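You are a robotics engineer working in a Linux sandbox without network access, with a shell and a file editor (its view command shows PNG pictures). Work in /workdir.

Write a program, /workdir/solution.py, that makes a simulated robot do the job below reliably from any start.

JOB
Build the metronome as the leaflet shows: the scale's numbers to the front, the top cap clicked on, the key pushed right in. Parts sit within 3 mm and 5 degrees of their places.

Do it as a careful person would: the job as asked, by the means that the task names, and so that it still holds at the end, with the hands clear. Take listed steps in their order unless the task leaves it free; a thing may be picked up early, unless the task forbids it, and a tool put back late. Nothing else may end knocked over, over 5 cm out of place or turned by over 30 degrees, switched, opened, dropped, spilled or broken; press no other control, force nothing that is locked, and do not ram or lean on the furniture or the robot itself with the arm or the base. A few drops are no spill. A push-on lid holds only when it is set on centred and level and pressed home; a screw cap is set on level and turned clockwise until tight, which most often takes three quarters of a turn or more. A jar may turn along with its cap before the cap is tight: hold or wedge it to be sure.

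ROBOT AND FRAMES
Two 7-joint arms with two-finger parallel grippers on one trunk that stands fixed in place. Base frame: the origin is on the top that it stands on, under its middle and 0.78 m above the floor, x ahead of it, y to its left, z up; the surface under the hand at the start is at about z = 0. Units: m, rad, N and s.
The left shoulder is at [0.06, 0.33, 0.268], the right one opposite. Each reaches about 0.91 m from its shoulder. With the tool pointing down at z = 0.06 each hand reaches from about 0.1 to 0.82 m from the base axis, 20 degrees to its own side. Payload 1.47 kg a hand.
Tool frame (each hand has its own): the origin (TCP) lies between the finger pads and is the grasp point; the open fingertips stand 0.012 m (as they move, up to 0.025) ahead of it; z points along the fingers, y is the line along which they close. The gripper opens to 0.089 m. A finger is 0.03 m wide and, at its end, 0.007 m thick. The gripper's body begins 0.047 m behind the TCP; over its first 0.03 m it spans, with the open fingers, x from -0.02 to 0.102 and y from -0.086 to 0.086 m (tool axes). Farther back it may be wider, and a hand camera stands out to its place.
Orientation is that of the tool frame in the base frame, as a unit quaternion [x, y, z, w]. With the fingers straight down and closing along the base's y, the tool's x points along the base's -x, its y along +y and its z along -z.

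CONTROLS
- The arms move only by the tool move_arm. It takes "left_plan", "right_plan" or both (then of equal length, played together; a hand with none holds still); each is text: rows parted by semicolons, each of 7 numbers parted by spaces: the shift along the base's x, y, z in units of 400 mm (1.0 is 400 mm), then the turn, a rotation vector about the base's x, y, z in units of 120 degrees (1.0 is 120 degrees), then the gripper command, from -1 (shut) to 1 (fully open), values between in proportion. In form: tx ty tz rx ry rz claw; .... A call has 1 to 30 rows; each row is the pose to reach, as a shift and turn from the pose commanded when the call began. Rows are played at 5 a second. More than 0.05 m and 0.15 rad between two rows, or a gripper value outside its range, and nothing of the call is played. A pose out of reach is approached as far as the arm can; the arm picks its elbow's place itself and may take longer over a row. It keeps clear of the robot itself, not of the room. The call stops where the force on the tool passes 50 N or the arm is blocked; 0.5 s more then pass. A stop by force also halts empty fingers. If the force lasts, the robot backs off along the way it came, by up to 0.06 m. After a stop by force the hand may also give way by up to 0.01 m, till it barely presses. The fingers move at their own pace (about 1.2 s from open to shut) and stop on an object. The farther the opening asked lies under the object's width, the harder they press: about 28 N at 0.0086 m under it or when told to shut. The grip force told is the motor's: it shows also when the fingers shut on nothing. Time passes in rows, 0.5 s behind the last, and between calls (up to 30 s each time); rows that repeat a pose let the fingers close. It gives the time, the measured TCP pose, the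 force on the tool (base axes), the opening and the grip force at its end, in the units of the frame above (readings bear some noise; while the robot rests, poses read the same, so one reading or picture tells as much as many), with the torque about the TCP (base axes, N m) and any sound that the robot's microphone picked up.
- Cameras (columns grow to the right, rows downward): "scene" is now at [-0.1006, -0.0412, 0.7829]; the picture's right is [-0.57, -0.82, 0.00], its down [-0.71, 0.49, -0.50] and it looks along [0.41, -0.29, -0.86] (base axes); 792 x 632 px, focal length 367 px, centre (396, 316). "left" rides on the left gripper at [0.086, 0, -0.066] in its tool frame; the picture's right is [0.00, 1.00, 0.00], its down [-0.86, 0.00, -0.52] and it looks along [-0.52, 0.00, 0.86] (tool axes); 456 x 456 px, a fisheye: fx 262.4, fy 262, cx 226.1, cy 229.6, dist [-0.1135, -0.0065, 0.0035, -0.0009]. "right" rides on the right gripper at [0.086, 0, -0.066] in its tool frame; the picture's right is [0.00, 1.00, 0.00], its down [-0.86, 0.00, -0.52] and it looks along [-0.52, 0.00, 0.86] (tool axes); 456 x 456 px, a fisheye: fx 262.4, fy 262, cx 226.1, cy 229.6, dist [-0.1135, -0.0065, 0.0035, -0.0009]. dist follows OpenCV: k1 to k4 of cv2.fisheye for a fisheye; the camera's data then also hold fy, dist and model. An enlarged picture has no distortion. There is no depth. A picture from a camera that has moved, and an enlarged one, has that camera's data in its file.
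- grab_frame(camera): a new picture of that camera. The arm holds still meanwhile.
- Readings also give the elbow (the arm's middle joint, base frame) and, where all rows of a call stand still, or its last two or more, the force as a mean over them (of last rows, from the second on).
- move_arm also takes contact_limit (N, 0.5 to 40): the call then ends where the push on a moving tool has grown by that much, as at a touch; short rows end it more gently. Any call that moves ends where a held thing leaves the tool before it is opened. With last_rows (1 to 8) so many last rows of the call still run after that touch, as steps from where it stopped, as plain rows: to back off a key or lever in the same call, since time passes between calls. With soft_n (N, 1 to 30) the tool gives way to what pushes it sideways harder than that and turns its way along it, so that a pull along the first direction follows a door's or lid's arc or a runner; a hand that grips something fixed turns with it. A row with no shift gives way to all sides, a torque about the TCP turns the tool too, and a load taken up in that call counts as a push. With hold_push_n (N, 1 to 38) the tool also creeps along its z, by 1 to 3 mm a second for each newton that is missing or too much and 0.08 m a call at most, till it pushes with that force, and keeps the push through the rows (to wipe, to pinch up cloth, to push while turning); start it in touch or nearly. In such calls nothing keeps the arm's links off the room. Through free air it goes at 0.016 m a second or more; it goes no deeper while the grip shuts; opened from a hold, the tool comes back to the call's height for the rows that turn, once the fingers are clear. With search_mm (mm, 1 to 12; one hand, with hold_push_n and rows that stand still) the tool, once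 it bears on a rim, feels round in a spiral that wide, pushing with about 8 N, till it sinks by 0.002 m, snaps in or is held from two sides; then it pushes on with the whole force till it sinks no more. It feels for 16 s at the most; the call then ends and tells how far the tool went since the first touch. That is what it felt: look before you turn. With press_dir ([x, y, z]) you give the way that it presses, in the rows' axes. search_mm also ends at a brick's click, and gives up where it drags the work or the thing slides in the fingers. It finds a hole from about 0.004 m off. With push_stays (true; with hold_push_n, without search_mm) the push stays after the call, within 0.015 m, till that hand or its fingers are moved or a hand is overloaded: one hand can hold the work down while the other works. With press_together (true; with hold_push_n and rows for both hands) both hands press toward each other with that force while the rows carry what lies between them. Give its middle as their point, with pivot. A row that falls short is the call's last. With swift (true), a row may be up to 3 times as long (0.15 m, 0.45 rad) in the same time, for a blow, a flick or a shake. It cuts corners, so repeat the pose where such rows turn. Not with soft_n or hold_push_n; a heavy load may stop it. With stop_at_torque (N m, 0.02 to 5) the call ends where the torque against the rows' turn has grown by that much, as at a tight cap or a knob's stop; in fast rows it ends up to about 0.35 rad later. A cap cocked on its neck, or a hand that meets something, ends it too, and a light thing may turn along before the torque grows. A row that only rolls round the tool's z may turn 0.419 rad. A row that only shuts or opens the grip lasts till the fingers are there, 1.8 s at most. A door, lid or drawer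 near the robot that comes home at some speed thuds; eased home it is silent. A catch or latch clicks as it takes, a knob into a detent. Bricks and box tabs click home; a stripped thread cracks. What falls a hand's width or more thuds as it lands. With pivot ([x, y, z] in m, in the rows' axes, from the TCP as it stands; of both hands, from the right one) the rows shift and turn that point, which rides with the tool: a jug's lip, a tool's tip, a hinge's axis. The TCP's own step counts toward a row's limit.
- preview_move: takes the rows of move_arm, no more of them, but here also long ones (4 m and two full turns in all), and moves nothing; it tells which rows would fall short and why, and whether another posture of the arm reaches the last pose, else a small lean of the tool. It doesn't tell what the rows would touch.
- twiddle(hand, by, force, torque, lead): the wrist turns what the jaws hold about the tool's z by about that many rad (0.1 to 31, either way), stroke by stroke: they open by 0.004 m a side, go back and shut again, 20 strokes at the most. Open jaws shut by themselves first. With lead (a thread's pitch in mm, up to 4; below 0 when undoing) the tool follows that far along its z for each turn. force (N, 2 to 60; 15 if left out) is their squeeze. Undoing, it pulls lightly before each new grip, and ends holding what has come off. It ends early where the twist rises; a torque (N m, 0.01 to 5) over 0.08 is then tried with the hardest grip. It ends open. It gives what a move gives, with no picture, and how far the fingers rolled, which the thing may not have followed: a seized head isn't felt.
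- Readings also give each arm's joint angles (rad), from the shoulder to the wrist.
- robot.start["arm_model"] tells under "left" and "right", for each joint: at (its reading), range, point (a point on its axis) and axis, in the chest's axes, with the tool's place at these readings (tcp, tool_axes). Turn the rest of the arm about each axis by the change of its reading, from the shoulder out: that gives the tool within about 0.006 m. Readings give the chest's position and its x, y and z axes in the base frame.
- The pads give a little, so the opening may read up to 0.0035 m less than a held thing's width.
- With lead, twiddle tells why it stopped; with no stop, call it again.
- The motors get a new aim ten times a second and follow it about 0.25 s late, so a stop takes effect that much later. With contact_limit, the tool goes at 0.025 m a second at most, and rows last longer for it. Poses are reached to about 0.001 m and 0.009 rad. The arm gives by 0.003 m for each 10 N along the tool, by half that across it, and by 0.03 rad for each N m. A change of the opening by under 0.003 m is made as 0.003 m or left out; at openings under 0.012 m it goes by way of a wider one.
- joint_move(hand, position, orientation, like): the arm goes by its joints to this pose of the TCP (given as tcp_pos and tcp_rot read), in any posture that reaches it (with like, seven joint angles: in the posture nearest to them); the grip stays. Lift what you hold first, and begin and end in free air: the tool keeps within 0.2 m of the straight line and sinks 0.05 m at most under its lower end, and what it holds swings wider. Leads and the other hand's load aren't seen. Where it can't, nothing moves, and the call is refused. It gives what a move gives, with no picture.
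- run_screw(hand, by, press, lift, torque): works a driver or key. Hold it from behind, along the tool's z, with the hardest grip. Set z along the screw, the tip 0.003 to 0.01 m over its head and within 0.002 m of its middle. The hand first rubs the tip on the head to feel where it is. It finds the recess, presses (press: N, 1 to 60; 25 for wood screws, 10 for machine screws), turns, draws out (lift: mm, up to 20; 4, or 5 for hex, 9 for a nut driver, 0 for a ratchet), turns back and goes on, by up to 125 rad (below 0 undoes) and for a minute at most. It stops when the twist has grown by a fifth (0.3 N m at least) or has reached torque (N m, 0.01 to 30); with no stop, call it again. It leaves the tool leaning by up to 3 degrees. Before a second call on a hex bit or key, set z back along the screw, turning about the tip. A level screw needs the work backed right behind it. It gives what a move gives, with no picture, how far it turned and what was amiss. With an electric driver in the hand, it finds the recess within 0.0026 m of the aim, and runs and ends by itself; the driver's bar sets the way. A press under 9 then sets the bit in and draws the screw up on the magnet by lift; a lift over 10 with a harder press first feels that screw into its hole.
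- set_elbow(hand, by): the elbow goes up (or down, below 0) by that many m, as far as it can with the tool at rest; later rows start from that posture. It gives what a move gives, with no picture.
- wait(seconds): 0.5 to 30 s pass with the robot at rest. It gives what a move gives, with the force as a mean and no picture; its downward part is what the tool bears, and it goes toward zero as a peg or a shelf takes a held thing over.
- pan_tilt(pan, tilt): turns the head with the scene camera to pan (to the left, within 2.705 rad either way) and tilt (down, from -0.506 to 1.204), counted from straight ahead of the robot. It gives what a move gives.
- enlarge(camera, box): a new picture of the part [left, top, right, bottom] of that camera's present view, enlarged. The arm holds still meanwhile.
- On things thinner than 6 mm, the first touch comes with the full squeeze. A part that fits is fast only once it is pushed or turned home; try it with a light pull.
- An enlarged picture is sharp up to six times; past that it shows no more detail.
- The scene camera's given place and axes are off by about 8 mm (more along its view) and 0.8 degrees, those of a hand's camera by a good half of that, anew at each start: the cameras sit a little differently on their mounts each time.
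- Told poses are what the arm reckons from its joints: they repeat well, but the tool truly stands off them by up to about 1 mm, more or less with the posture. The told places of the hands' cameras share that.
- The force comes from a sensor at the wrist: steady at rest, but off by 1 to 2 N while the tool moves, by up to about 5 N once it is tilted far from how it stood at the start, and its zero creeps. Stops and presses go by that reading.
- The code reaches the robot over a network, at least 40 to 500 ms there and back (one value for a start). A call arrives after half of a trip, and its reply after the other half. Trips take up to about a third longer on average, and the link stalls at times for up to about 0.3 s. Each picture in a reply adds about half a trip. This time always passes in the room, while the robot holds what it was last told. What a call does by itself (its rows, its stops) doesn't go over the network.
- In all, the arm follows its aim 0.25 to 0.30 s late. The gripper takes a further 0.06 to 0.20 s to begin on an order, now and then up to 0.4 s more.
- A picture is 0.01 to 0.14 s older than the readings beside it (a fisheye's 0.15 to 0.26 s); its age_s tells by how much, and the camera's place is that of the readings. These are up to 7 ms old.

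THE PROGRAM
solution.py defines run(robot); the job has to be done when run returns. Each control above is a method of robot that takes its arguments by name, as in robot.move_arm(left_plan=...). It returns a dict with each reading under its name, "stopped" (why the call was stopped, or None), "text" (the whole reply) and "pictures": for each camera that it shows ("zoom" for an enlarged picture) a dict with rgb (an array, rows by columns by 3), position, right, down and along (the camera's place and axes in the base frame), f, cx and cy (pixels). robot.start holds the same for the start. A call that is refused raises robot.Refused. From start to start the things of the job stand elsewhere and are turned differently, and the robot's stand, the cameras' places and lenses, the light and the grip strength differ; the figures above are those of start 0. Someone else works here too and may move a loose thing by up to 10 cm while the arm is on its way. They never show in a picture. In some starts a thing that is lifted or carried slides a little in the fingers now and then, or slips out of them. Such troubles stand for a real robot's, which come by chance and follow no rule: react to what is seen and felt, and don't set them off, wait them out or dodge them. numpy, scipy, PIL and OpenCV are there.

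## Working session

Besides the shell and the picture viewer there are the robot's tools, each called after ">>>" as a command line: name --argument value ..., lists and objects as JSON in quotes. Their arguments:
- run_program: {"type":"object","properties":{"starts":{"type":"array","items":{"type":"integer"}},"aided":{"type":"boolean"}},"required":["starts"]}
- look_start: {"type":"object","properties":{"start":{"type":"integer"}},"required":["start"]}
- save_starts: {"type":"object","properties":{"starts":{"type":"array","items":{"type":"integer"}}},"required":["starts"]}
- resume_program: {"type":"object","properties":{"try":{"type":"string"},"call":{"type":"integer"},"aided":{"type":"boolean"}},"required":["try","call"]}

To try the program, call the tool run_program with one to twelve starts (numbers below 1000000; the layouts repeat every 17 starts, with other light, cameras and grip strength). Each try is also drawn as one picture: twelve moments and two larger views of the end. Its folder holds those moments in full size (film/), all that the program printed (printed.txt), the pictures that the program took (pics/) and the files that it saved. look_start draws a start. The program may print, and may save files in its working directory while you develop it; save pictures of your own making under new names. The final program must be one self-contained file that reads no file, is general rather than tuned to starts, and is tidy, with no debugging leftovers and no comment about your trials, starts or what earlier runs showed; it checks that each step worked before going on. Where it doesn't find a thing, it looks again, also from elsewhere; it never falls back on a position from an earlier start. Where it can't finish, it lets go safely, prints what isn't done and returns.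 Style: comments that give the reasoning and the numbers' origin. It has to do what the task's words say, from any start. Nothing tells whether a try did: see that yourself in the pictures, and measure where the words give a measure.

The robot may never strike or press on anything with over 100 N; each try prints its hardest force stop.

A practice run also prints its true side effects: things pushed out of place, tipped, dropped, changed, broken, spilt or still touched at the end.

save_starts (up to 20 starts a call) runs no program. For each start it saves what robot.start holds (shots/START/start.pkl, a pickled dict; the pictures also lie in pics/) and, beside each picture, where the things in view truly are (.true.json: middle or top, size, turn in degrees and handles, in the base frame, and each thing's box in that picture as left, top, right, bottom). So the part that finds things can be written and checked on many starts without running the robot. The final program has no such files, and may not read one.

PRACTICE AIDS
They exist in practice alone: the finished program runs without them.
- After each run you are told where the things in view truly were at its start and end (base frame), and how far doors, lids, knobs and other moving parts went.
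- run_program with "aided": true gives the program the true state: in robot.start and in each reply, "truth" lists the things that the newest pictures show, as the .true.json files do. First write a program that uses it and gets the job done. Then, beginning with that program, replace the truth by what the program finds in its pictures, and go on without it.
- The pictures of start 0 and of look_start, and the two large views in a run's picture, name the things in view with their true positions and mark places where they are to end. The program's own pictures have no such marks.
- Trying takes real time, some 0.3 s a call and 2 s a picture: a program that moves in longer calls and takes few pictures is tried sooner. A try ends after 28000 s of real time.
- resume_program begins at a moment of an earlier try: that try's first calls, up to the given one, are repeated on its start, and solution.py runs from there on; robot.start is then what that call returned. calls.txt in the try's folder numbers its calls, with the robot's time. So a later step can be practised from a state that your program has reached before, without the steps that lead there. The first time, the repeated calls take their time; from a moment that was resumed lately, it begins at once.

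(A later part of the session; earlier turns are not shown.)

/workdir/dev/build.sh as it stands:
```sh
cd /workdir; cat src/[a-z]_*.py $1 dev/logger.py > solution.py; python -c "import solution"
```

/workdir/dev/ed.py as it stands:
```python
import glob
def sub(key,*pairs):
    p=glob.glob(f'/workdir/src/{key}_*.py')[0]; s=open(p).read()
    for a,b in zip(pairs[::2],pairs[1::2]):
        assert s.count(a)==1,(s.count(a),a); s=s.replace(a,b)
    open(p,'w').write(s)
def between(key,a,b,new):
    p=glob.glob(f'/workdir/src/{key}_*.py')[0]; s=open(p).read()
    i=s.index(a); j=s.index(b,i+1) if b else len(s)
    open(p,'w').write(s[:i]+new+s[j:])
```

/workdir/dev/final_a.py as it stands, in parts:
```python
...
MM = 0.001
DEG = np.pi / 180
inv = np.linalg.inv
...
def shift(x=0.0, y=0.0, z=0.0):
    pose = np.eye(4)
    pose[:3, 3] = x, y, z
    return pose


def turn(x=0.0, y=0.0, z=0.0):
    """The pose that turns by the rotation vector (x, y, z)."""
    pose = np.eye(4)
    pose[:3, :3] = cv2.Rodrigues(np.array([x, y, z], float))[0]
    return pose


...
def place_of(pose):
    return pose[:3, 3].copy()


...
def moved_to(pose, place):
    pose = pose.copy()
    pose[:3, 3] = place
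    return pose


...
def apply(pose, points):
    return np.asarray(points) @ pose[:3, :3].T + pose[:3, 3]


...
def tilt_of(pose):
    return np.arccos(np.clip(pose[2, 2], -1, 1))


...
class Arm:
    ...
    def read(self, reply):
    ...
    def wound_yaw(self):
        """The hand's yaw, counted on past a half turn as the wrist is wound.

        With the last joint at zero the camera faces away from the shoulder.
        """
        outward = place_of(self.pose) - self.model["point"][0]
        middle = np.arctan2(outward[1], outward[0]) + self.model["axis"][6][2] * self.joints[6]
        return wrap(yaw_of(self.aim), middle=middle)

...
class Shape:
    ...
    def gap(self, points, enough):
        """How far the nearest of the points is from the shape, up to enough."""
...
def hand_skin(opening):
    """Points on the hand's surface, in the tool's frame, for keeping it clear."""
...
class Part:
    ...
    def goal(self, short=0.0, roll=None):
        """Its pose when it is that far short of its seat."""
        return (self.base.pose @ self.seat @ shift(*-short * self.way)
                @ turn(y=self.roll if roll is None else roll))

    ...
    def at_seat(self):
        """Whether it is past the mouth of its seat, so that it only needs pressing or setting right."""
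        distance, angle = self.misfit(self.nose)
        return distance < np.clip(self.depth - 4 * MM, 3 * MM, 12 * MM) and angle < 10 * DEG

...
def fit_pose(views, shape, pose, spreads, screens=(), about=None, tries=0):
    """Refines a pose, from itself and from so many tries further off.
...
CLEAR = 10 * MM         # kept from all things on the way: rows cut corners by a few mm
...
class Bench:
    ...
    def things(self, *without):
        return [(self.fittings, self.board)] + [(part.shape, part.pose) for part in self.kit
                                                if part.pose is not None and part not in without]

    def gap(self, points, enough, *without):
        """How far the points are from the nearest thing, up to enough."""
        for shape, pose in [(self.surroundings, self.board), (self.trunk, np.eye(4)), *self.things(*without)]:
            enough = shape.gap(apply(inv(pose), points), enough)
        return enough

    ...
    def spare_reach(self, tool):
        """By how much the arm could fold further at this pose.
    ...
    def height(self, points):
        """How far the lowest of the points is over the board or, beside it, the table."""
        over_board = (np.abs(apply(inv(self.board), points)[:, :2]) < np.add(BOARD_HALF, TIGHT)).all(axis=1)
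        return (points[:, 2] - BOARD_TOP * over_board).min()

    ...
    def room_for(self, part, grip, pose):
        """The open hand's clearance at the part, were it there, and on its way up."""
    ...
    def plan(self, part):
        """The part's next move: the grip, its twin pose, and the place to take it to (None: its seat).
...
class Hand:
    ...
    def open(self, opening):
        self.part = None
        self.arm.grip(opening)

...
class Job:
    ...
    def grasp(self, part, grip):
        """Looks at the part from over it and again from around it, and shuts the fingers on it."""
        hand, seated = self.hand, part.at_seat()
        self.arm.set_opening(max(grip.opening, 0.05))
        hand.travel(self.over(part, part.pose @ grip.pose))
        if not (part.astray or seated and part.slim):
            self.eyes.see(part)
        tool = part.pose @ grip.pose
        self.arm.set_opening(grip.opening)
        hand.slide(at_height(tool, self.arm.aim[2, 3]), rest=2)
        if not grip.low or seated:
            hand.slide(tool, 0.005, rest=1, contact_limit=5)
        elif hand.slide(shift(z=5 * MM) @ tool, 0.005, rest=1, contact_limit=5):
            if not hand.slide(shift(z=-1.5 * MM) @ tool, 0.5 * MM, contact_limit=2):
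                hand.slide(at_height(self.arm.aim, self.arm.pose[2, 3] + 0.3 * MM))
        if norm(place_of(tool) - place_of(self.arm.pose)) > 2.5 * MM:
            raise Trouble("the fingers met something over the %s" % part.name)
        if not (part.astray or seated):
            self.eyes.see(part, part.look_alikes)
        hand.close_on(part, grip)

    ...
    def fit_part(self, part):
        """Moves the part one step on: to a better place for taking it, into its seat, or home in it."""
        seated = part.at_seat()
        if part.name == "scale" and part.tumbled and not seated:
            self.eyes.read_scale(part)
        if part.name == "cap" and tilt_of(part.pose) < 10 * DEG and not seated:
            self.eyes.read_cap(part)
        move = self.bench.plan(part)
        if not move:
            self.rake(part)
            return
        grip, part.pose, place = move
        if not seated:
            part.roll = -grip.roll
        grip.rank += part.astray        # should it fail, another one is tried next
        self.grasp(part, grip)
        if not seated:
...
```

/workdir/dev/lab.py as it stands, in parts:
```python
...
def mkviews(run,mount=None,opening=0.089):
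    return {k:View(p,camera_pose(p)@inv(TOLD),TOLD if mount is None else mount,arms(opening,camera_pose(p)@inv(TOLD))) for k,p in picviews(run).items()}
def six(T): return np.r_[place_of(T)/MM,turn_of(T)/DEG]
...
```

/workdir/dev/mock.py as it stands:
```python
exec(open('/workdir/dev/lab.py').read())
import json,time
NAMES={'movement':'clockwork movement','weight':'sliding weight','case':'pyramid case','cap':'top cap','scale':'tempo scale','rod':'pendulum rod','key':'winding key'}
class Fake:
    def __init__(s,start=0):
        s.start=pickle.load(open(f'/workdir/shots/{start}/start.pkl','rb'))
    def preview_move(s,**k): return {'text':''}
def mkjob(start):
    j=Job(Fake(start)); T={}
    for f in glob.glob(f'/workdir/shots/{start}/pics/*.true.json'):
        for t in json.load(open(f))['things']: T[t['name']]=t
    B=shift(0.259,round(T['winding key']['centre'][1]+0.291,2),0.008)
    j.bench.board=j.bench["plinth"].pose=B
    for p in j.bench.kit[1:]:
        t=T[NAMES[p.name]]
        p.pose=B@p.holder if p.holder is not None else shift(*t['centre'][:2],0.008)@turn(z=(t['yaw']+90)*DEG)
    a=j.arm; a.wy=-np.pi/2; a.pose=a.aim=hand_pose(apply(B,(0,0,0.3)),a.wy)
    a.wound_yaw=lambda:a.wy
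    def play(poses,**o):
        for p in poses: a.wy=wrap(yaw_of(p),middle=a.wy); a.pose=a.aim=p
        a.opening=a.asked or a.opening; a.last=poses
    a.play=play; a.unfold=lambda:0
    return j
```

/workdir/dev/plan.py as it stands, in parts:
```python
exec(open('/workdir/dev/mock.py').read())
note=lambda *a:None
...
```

```bash
cd /workdir && python - <<'EOF'
import glob,json,os
calls={int(l.split()[0]):l.split() for l in open('runs/047_start1004/calls.txt')}
for f in sorted(glob.glob('runs/047_start1004/pics/*.json')):
    n=int(os.path.basename(f)[:3])
    if n>190:
        j=json.load(open(f)); print(n,calls.get(n,[0,0])[1],os.path.basename(f)[4:-5],[round(x,3) for x in j['position']],end=' | ')
EOF
cat dev/mont.py; cat dev/lab.py
```

```text
195 444.3 zoom [0.317, -0.316, 0.224] | 196 445.2 zoom [0.174, 0.249, 0.503] | 206 466.1 zoom [0.205, -0.387, 0.348] | 209 476.0 zoom [0.211, -0.265, 0.356] | 210 478.5 zoom [0.174, 0.249, 0.503] | 213 485.4 zoom [0.147, -0.411, 0.294] | 216 489.2 zoom [0.147, -0.412, 0.255] | 219 493.0 zoom [0.147, -0.412, 0.267] | 221 499.3 zoom [0.337, -0.312, 0.46] | 222 499.6 zoom [0.337, -0.312, 0.46] | 242 535.3 zoom [0.223, -0.39, 0.369] | 245 543.9 zoom [0.214, -0.234, 0.368] | 249 551.8 zoom [0.295, -0.592, 0.294] | 251 555.1 zoom [0.339, -0.668, 0.138] | 254 566.5 zoom [0.337, -0.668, 0.108] | 257 572.8 zoom [0.337, -0.668, 0.121] | 259 575.9 zoom [0.288, -0.383, 0.333] | 260 579.7 zoom [0.288, -0.383, 0.333] | 278 658.3 zoom [0.177, -0.462, 0.426] | 282 665.9 zoom [0.161, -0.163, 0.425] | 284 670.9 zoom [0.213, -0.626, 0.181] | 287 688.6 zoom [0.214, -0.628, 0.144] | 290 694.7 zoom [0.214, -0.629, 0.199] | 305 728.1 zoom [0.239, -0.507, 0.474] | 308 737.5 zoom [0.241, -0.188, 0.365] | 311 772.2 zoom [0.238, -0.284, 0.394] | 313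 775.0 zoom [0.239, -0.063, 0.294] | 315 779.7 zoom [0.238, -0.463, 0.414] | 317 784.6 zoom [0.236, -0.609, 0.413] | 319 796.0 zoom [0.236, -0.309, 0.444] | 322 802.1 zoom [0.247, -0.504, 0.226] | 324 806.1 zoom [0.207, -0.571, 0.195] | 326 809.5 zoom [0.365, -0.459, 0.195] | 328 815.5 zoom [0.226, -0.403, 0.222] | 340 838.0 zoom [0.24, -0.507, 0.474] | 342 843.4 zoom [0.24, -0.188, 0.365] | 345 848.7 zoom [0.239, -0.283, 0.394] | 347 850.7 zoom [0.239, -0.063, 0.293] | 349 852.7 zoom [0.238, -0.463, 0.414] | 352 855.9 zoom [0.236, -0.608, 0.413] | 354 857.9 zoom [0.236, -0.308, 0.443] | 357 860.8 zoom [0.255, -0.503, 0.216] | 359 863.0 zoom [0.214, -0.57, 0.185] | 361 865.2 zoom [0.373, -0.457, 0.185] | 363 867.3 zoom [0.234, -0.403, 0.213] | 371 875.8 zoom [0.248, -0.482, 0.172] | 378 884.3 zoom [0.254, -0.434, 0.177] | 379 885.2 zoom [0.254, -0.434, 0.177] | 443 0 zoom [0.306, -0.493, 0.23] | 445 0 zoom [0.206, -0.493, 0.23] | 449 0 zoom [0.24, -0.505, 0.474] | 451 0 zoom [0.239, -0.189, 0.365] | 454 0 zoom [0.24, -0.283, 0.393] | 456 0 zoom [0.239, -0.063, 0.294] | 458 0 zoom [0.238, -0.463, 0.414] | 464 0 zoom [0.24, -0.505, 0.474] | 466 0 zoom [0.24, -0.189, 0.365] | 469 0 zoom [0.238, -0.283, 0.394] | 471 0 zoom [0.238, -0.064, 0.294] | 473 0 zoom [0.238, -0.463, 0.414] | import sys,cv2,numpy as np
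# usage: mont.py out cols [rot] [g=gamma] [s=scale] files
a=sys.argv[1:]; out=a.pop(0); cols=int(a.pop(0)); rot=False; g=1; sc=1
while a[0]=='rot' or a[0][:2] in('g=','s='):
    x=a.pop(0)
    if x=='rot': rot=True
    elif x[0]=='g': g=float(x[2:])
    else: sc=float(x[2:])
ims=[]
for f in a:
    im=cv2.imread(f)
    if rot: im=im[::-1,::-1].copy()
    im=(255*(im/255.)**g).astype(np.uint8)
    if sc!=1: im=cv2.resize(im,None,fx=sc,fy=sc,interpolation=cv2.INTER_CUBIC if sc>1 else cv2.INTER_AREA)
    cv2.putText(im,f.split('/')[-1][:-4],(4,14),0,0.45,(0,255,255),1)
    ims.append(im)
h=max(i.shape[0] for i in ims); w=max(i.shape[1] for i in ims)
rows=(len(ims)+cols-1)//cols
M=np.zeros((rows*h,cols*w,3),np.uint8)
for k,i in enumerate(ims): M[k//cols*h:k//cols*h+i.shape[0],k%cols*w:k%cols*w+i.shape[1]]=i
cv2.imwrite(out,M)
import sys,glob; sys.path.insert(0,'/workdir/dev')
from off import loadlog,picviews,sheet,CAMR,pickle
for _f in sorted(glob.glob('/workdir/src/[a-z]_*.py')): exec(compile(open(_f).read(),_f,'exec'))
np.set_printoptions(precision=2,suppress=True,linewidth=170)
TOLD=shift(0.08647,0.0010,-0.06563); TOLD[:3,:3]=CAMR
from types import SimpleNamespace as NS
def arms(o,tool): return [NS(opening=a,pose=b) for a,b in (o if isinstance(o,list) else [(o,tool)])]
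def mkviews(run,mount=None,opening=0.089):
    return {k:View(p,camera_pose(p)@inv(TOLD),TOLD if mount is None else mount,arms(opening,camera_pose(p)@inv(TOLD))) for k,p in picviews(run).items()}
def six(T): return np.r_[place_of(T)/MM,turn_of(T)/DEG]
def draw(v,items,k=2,screens=()):
    im=cv2.resize(v.rgb,None,fx=k,fy=k,interpolation=cv2.INTER_CUBIC)
    for j,(s,T) in enumerate(items):
        P=apply(T,s.outline(place_of(inv(T)@v.camera))[:,:3]); P=P[v.shows(P,[i for n,i in enumerate(items) if n!=j]+list(screens))]
        for u in v.project(P): cv2.circle(im,tuple(((u+.5)*k*8-4).astype(int)),8 if k>1 else 4,[(0,255,255),(255,0,255),(0,255,0),(255,255,0)][j%4],-1,cv2.LINE_AA,3)
    return im
def edge_report(shape,obs,reach=1.2,names=None):
    """obs: (view,pose,screens). Per edge: best displacement (mm) and radius change."""
    out=[]
    for i,e in enumerate(list(shape.edges)+list(shape.barrels)):
        s=Shape(); s.solids=shape.solids
        if isinstance(e,tuple): s.barrels=[e]; P=e[0][:,:3]; t=e[0][0,3:]; kind='barrel'
        else: s.edges=[e]; P=e[:,:3]; t=e[0,3:]; kind='line' if np.allclose(e[:,3:],t) else 'ring'
        c=P.mean(0); A=[];b=[];w=[]
        for v,T,sc in obs:
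            m=v.match(s,T,reach*MM,sc)
            if not m: continue
            r=m.misses(T); J=[(m.misses(T@shift(*d))-r)/1e-4 for d in np.eye(3)*1e-4]
            p0=m.points.copy(); d=p0-c
            if kind=='barrel': d-=np.outer(d@t,t)
            m.points=p0+unit(d)*1e-4*(kind!='line'); J.append((m.misses(T)-r)/1e-4)
            A.append(np.array(J).T); b.append(-r/MM); w.append(m.trust**2/(1+(m.pixel/0.0003)**2))
        if not A: continue
        A=np.vstack(A);b=np.concatenate(b);w=np.concatenate(w);x=np.zeros(4)
        if w.sum()<8: continue
        for _ in range(20):
            W=w/(1+((A@x-b)/0.2)**2); x=np.linalg.solve(A.T*W@A+np.eye(4)*0.3,A.T*W@b)
        print(i,kind,(c/MM).round(1),'xyz'[np.abs(t).argmax()] if kind!='ring' else 'r%.1f'%(norm(P[0]-c)/MM),x,'n%d'%w.sum(),'mad %.2f'%np.median(abs(A@x-b)))
def note(*a): print(*[six(x) if getattr(x,'shape',0)==(4,4) else x for x in a])
def loadfits(run):
    L=loadlog(run); F=pickle.load(open(glob.glob(f'/workdir/runs/{run}/fits.pkl')[0],'rb')); V={}; S={}
    def sh(n):
        if n not in S: S[n]=globals()[n+'_shape']()
        return S[n]
    for f in F:
        for c,tool,m,o in f['views']:
            if c not in V: V[c]=View(L[c][2]['pictures']['zoom'],tool,m,arms(o,tool)); V[c].call=c; V[c].opening=o
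        f['call']=c; f['views']=[V[v[0]] for v in f['views']]; f['name']=f['shape']; f['shape']=sh(f['shape']); f['screens']=[(sh(n),p) for n,p in f['screens'] if n]
    return F
def refit(f,**k): return fit_pose(**{**{q:f[q] for q in('views','shape','pose','spreads','screens','about','tries')},**k})
import os
if os.path.exists('/tmp/m.png'): os.remove('/tmp/m.png')
def crop(v,P,half,n=300):
    u=v.project(np.array([P]))[0]; s=v.focal/norm(P-place_of(v.camera))*half
    M=np.array([[2*s/n,0,u[0]-s],[0,2*s/n,u[1]-s]])
    return cv2.warpAffine(v.rgb,M,(n,n),flags=cv2.WARP_INVERSE_MAP|cv2.INTER_CUBIC)
```

```bash
cd /workdir && cat > dev/pm.py <<'EOF'
import sys,cv2,numpy as np
run=sys.argv[1]; cols=int(sys.argv[2]); S=int(sys.argv[3]); ims=[]
for n in sys.argv[4:]:
    im=cv2.imread(f'/workdir/runs/{run}/pics/{int(n):03d}_zoom.png'); k=S/max(im.shape[:2])
    im=cv2.resize((255*(im/255.)**0.7).astype(np.uint8),None,fx=k,fy=k,interpolation=cv2.INTER_AREA)
    o=np.zeros((S,S,3),np.uint8); o[:im.shape[0],:im.shape[1]]=im[:S,:S]; cv2.putText(o,n,(4,14),0,0.5,(0,255,255),1); ims.append(o)
while len(ims)%cols: ims.append(ims[0]*0)
cv2.imwrite('/tmp/m.png',np.vstack([np.hstack(ims[i:i+cols]) for i in range(0,len(ims),cols)]))
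EOF
python dev/pm.py 047_start1004 4 320 305 322 324 326 357 359 371 378 379 443 445 449; cat runs/047_start1004/printed.txt; tail -n 100 runs/047_start1004/calls.txt | awk '{printf "%s:%s%s ",$1,$2,($4=="enlarge"?"E":"")}'
```

```text
Trying again: the key slipped out of the fingers.
Trying again: the fingers shut to 0.0 mm on the key.
Trying again: the hand can't get at the key.
Trying again: the hand can't get at the key.
Trying again: the hand can't get at the key.
Stopped: the hand can't get at the key. Not fitted: key.
326:809.5 327:813.4 328:815.5 329:820.6 330:822.5 331:822.6E 332:822.9E 333:824.9 334:827.5 335:828.8 336:829.9 337:832.5 338:833.8 339:835.1 340:838.0 341:841.9 342:843.4 343:845.1 344:847.6 345:848.7 346:849.8 347:850.7 348:851.8 349:852.7 350:853.8 351:854.9 352:855.9 353:856.8 354:857.9 355:858.8 356:859.9 357:860.8 358:861.9 359:863.0 360:864.1 361:865.2 362:866.2 363:867.3 364:868.2 365:869.3 366:870.4 367:871.5 368:872.6 369:873.7 370:874.8 371:875.8 372:876.9 373:878.0 374:879.5 375:880.4 376:881.9 377:882.8 378:884.3 379:885.2 380:886.8 381:887.6 382:889.0 383:889.9 384:891.0 385:891.9 386:893.4 387:897.7 388:898.8 389:900.6 390:904.3 391:906.8 392:914.8 393:916.0 394:916.2E 395:919.2 396:919.4E 397:922.2 398:924.1 399:927.1 400:927.2E 401:934.0 402:934.2E 403:940.4 404:941.9 405:942.1E 406:946.0 407:946.1E 408:951.4 409:951.6E 410:953.3 411:955.5 412:961.1 413:962.6 414:962.8E 415:968.5 416:968.6E 417:974.9 418:976.4 419:976.5E 420:980.4 421:980.6E 422:986.0 423:986.2E 424:987.9 425:990.0 
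```

View /tmp/m.png

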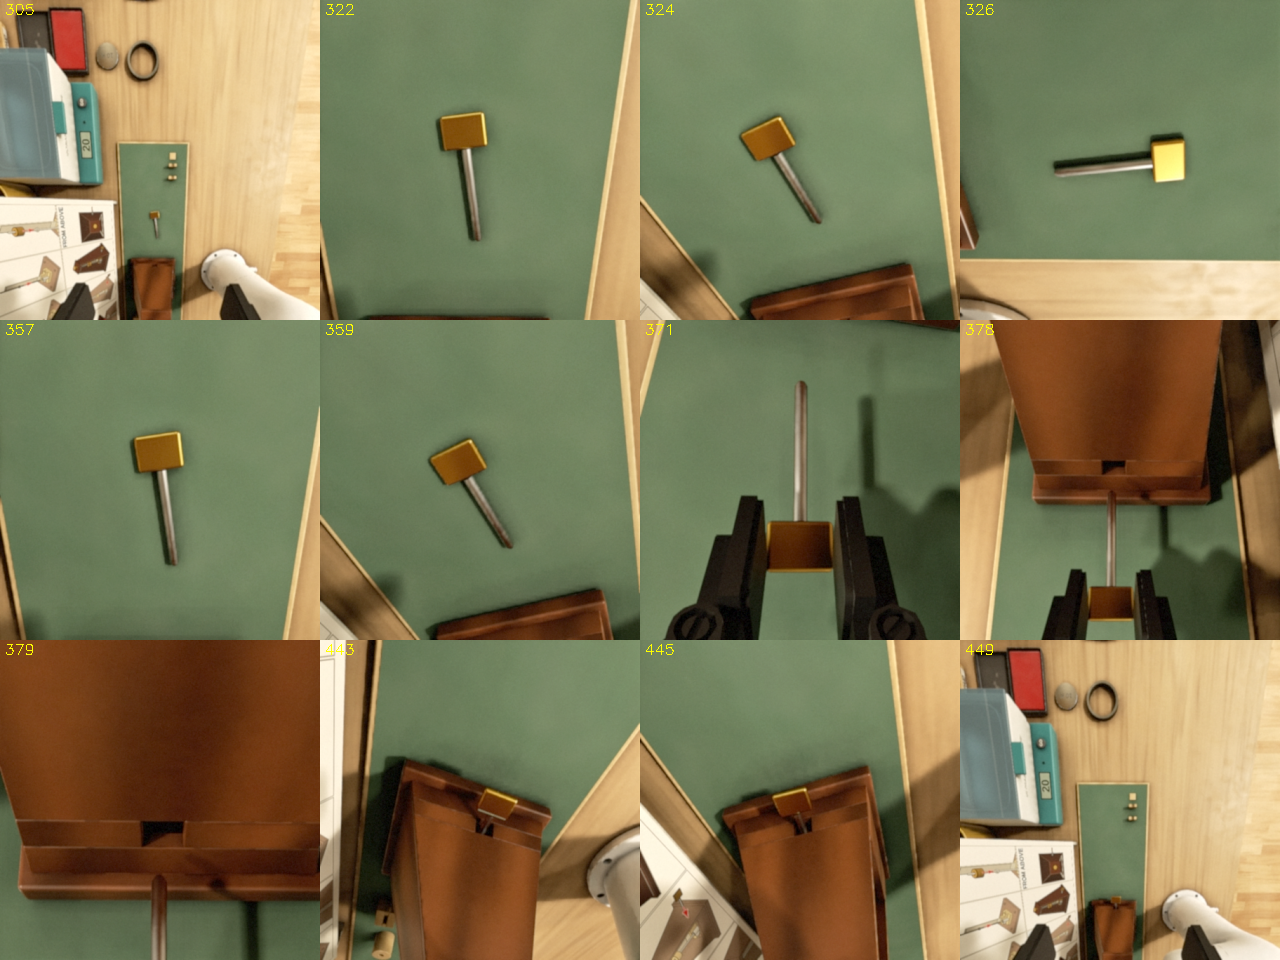

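```bash
cd /workdir && cat > /tmp/k.py <<'EOF'
exec(open('/workdir/dev/mock.py').read())
for st in (1,2,3):
  j=mkjob(st); b=j.bench; print('board',place_of(b.board),'shoulder',b.shoulder)
  for dy,yaw in ((0,0),(0.003,-1)):
    b['plinth'].pose=b.board@shift(y=dy)@turn(z=yaw*DEG)
    for p in b.kit[1:]:
        p.pose=p.goal(); p.fitted=True
    k=b['key']; k.fitted=False; k.roll=-45*DEG
    for r in (-35,-40,-45,-50,-55,-60):
        k.pose=k.goal(roll=r*DEG)@turn(z=yaw*DEG); g=k.grips[0]; tool=k.pose@g.pose
        skin=apply(tool,hand_skin(g.opening))
        m=b.plan(k)
        print(dy,r,'seat',k.at_seat(),'lean %.1f'%((np.pi-tilt_of(tool))/DEG),'reach',[round(b.spare_reach(shift(z=z)@tool)/MM) for z in(0,.05,.1)],'h %.1f'%(b.height(skin)/MM),'gap %.1f'%(b.gap(skin,CLEAR,k)/MM),'room %.1f'%(b.room_for(k,g,k.pose)/MM),m and k.grips.index(m[0]))
EOF
python /tmp/k.py; grep -l "rolled" runs/*/notes.txt | head -20
```

```text
board [ 0.26 -0.31  0.01] shoulder [ 0.06 -0.33  0.27]
0 -35 seat True lean 54.6 reach [60, 59, 68] h 20.6 gap 6.6 room 6.6 0
0 -40 seat True lean 57.2 reach [58, 55, 63] h 19.8 gap 6.3 room 6.3 0
0 -45 seat True lean 60.0 reach [59, 53, 58] h 19.3 gap 6.0 room 6.0 0
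0 -50 seat True lean 63.0 reach [61, 53, 55] h 14.4 gap 5.7 room 5.7 0
0 -55 seat False lean 66.1 reach [65, 54, 53] h 8.9 gap 0.7 room 0.0 1
0 -60 seat False lean 69.3 reach [71, 57, 53] h 3.6 gap -3.7 room 0.0 1
0.003 -35 seat False lean 55.1 reach [53, 52, 61] h 20.2 gap 6.3 room 6.3 0
0.003 -40 seat True lean 57.7 reach [52, 48, 55] h 19.5 gap 6.0 room 6.0 0
0.003 -45 seat True lean 60.6 reach [53, 46, 51] h 18.8 gap 5.7 room 5.7 0
0.003 -50 seat True lean 63.6 reach [56, 46, 48] h 13.1 gap 1.4 room 1.4 None
0.003 -55 seat False lean 66.7 reach [60, 48, 47] h 7.6 gap -4.1 room 0.0 1
0.003 -60 seat False lean 69.9 reach [66, 51, 47] h 2.2 gap -8.6 room 0.0 1
board [ 0.26 -0.36  0.01] shoulder [ 0.06 -0.33  0.27]
0 -35 seat True lean 54.6 reach [108, 108, 116] h 20.6 gap 6.6 room 6.6 0
0 -40 seat True lean 57.2 reach [107, 105, 111] h 19.8 gap 6.3 room 6.3 0
0 -45 seat True lean 60.0 reach [107, 103, 107] h 19.3 gap 6.0 room 6.0 0
0 -50 seat True lean 63.0 reach [109, 103, 104] h 14.4 gap 5.7 room 5.7 0
0 -55 seat False lean 66.1 reach [113, 104, 103] h 8.9 gap 5.4 room 0.0 1
0 -60 seat False lean 69.3 reach [117, 106, 103] h 3.6 gap 5.2 room 0.0 1
0.003 -35 seat False lean 55.1 reach [102, 101, 109] h 20.2 gap 6.3 room 6.3 0
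0.003 -40 seat True lean 57.7 reach [101, 98, 104] h 19.5 gap 6.0 room 6.0 0
0.003 -45 seat True lean 60.6 reach [101, 96, 100] h 18.8 gap 5.7 room 5.7 0
0.003 -50 seat True lean 63.6 reach [104, 96, 98] h 13.1 gap 5.4 room 5.4 0
0.003 -55 seat False lean 66.7 reach [107, 98, 96] h 7.6 gap 5.1 room 0.0 1
0.003 -60 seat False lean 69.9 reach [113, 100, 97] h 2.2 gap 4.8 room 0.0 1
board [ 0.26 -0.41  0.01] shoulder [ 0.06 -0.33  0.27]
0 -35 seat True lean 54.6 reach [157, 157, 164] h 20.6 gap 6.6 room 6.6 0
0 -40 seat True lean 57.2 reach [156, 154, 160] h 19.8 gap 6.3 room 6.3 0
0 -45 seat True lean 60.0 reach [156, 153, 157] h 19.3 gap 6.0 room 6.0 0
0 -50 seat True lean 63.0 reach [158, 152, 154] h 14.4 gap 5.7 room 5.7 0
0 -55 seat False lean 66.1 reach [161, 153, 153] h 8.9 gap 5.4 room 0.0 1
0 -60 seat False lean 69.3 reach [165, 156, 153] h 3.6 gap 5.2 room 0.0 1
0.003 -35 seat False lean 55.1 reach [151, 150, 157] h 20.2 gap 6.3 room 6.3 0
0.003 -40 seat True lean 57.7 reach [150, 148, 153] h 19.5 gap 6.0 room 6.0 0
0.003 -45 seat True lean 60.6 reach [150, 146, 150] h 18.8 gap 5.7 room 5.7 0
0.003 -50 seat True lean 63.6 reach [152, 146, 147] h 13.1 gap 5.4 room 5.4 0
0.003 -55 seat False lean 66.7 reach [156, 147, 146] h 7.6 gap 5.1 room 0.0 1
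0.003 -60 seat False lean 69.9 reach [160, 150, 146] h 2.2 gap 4.8 room 0.0 1
```

```bash
cd /workdir && cat > /tmp/k.py <<'EOF'
exec(open('/workdir/dev/mock.py').read())
for st in (1,3):
  j=mkjob(st); b=j.bench
  for dy,yaw in ((0,0),(0.003,-1),(0,1)):
    b['plinth'].pose=b.board@shift(y=dy)@turn(z=yaw*DEG)
    for p in b.kit[1:]:
        p.pose=p.goal(); p.fitted=True
    k=b['key']; k.fitted=False
    print(st,dy,yaw,[(r,round(b.room_for(k,k.grips[1],k.goal(roll=r*DEG))/MM,1)) for r in (-50,-45,-42,-40,-37,-35)])
V=mkviews('047_start1004'); print(list(V)[:3])
vs=[v for n,v in V.items() if str(n)[:3] in('443','445')]
j=mkjob(1); b=j.bench; b['plinth'].pose=shift(.259,-.307,.008)@turn(z=-1*DEG)
for p in b.kit[1:]: p.pose=p.goal(); p.fitted=True
k=b['key']
for v in vs:
    pose,s=fit_pose([v],b['plinth'].shape,b['plinth'].pose,(5,5,5,.5,.5,.5),b.things(b['plinth']),tries=5); v.mount=inv(v.tool)@b['plinth'].pose@inv(pose)@v.camera; print(s)
pose,s=fit_pose(vs,k.shape,k.goal(roll=-45*DEG),k.play,b.things(k),tries=4); print(six(inv(k.goal(roll=-45*DEG))@pose),s)
EOF
python /tmp/k.py
```

```text
1 0 0 [(-50, np.float64(0.5)), (-45, np.float64(-12.7)), (-42, np.float64(-20.3)), (-40, np.float64(-25.2)), (-37, np.float64(-32.4)), (-35, 0.0)]
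1 0.003 -1 [(-50, np.float64(2.7)), (-45, np.float64(-10.4)), (-42, np.float64(-18.0)), (-40, np.float64(-22.9)), (-37, np.float64(-30.1)), (-35, 0.0)]
1 0 1 [(-50, np.float64(-1.8)), (-45, np.float64(-15.0)), (-42, np.float64(-22.6)), (-40, np.float64(-27.5)), (-37, np.float64(-34.6)), (-35, 0.0)]
3 0 0 [(-50, np.float64(0.5)), (-45, np.float64(-12.7)), (-42, np.float64(-20.3)), (-40, np.float64(-25.2)), (-37, np.float64(-32.4)), (-35, 0.0)]
3 0.003 -1 [(-50, np.float64(2.7)), (-45, np.float64(-10.4)), (-42, np.float64(-18.0)), (-40, np.float64(-22.9)), (-37, np.float64(-30.1)), (-35, 0.0)]
3 0 1 [(-50, np.float64(-1.8)), (-45, np.float64(-15.0)), (-42, np.float64(-22.6)), (-40, np.float64(-27.5)), (-37, np.float64(-34.6)), (-35, 0.0)]
[9, 13, 16]
0.6221426003618141
0.5897741258984648
[ 0.34  2.29  0.12 -0.49 -2.42  0.36] 0.28912544562535447
```

```bash
cd /workdir && python - <<'EOF'
exec(open('dev/ed.py').read())
sub('j','''        if not (part.astray or seated and part.slim):
''','''        if not (part.astray or seated and (part.slim or part.roll)):
''','''        move = self.bench.plan(part)
''','''        if seated and part.roll:        # the key lags the fingers that turn it; shut anew, they take that up
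            part.pose = moved_to(part.goal(), place_of(part.pose))
        move = self.bench.plan(part)
''')
EOF
sh dev/build.sh; cat dev/n.sh dev/end.py
```

```text
# usage: n.sh run [from-pattern]
sed -n "/${2:-.}/,\$p" /workdir/runs/$1/notes.txt | grep -v 'force on the tool changed' | cut -c1-220
# usage: end.py run-glob...  last true offsets in the plinth's frame (mm)
import sys,pickle,glob,numpy as np
N={'clockwork movement':(-2,0,44),'tempo scale':(-4,0,127),'pendulum rod':(-20,0,115.5),'sliding weight':(-20,0,135),'pyramid case':(0,0,116),'top cap':(-13,0,219),'winding key':(-4,-43,46.5)}
for g in sys.argv[1:]:
  for r in sorted(glob.glob(f'/workdir/runs/{g}/log.pkl')):
    T={t['name']:t for c in pickle.load(open(r,'rb')) for t in c[2].get('truth',[])}
    if 'metronome plinth' not in T: continue
    P=T['metronome plinth']; a=-np.radians(P['yaw']+90); R=np.array([[np.cos(a),-np.sin(a),0],[np.sin(a),np.cos(a),0],[0,0,1]])
    print(r.split('/')[-2],' '.join('%s(%.1f,%.1f)'%(n.split()[1][:3],*(R@(np.array(T[n]['centre'])-[*P['centre'][:2],0])*1000-s)[:2]) for n,s in N.items()))
```

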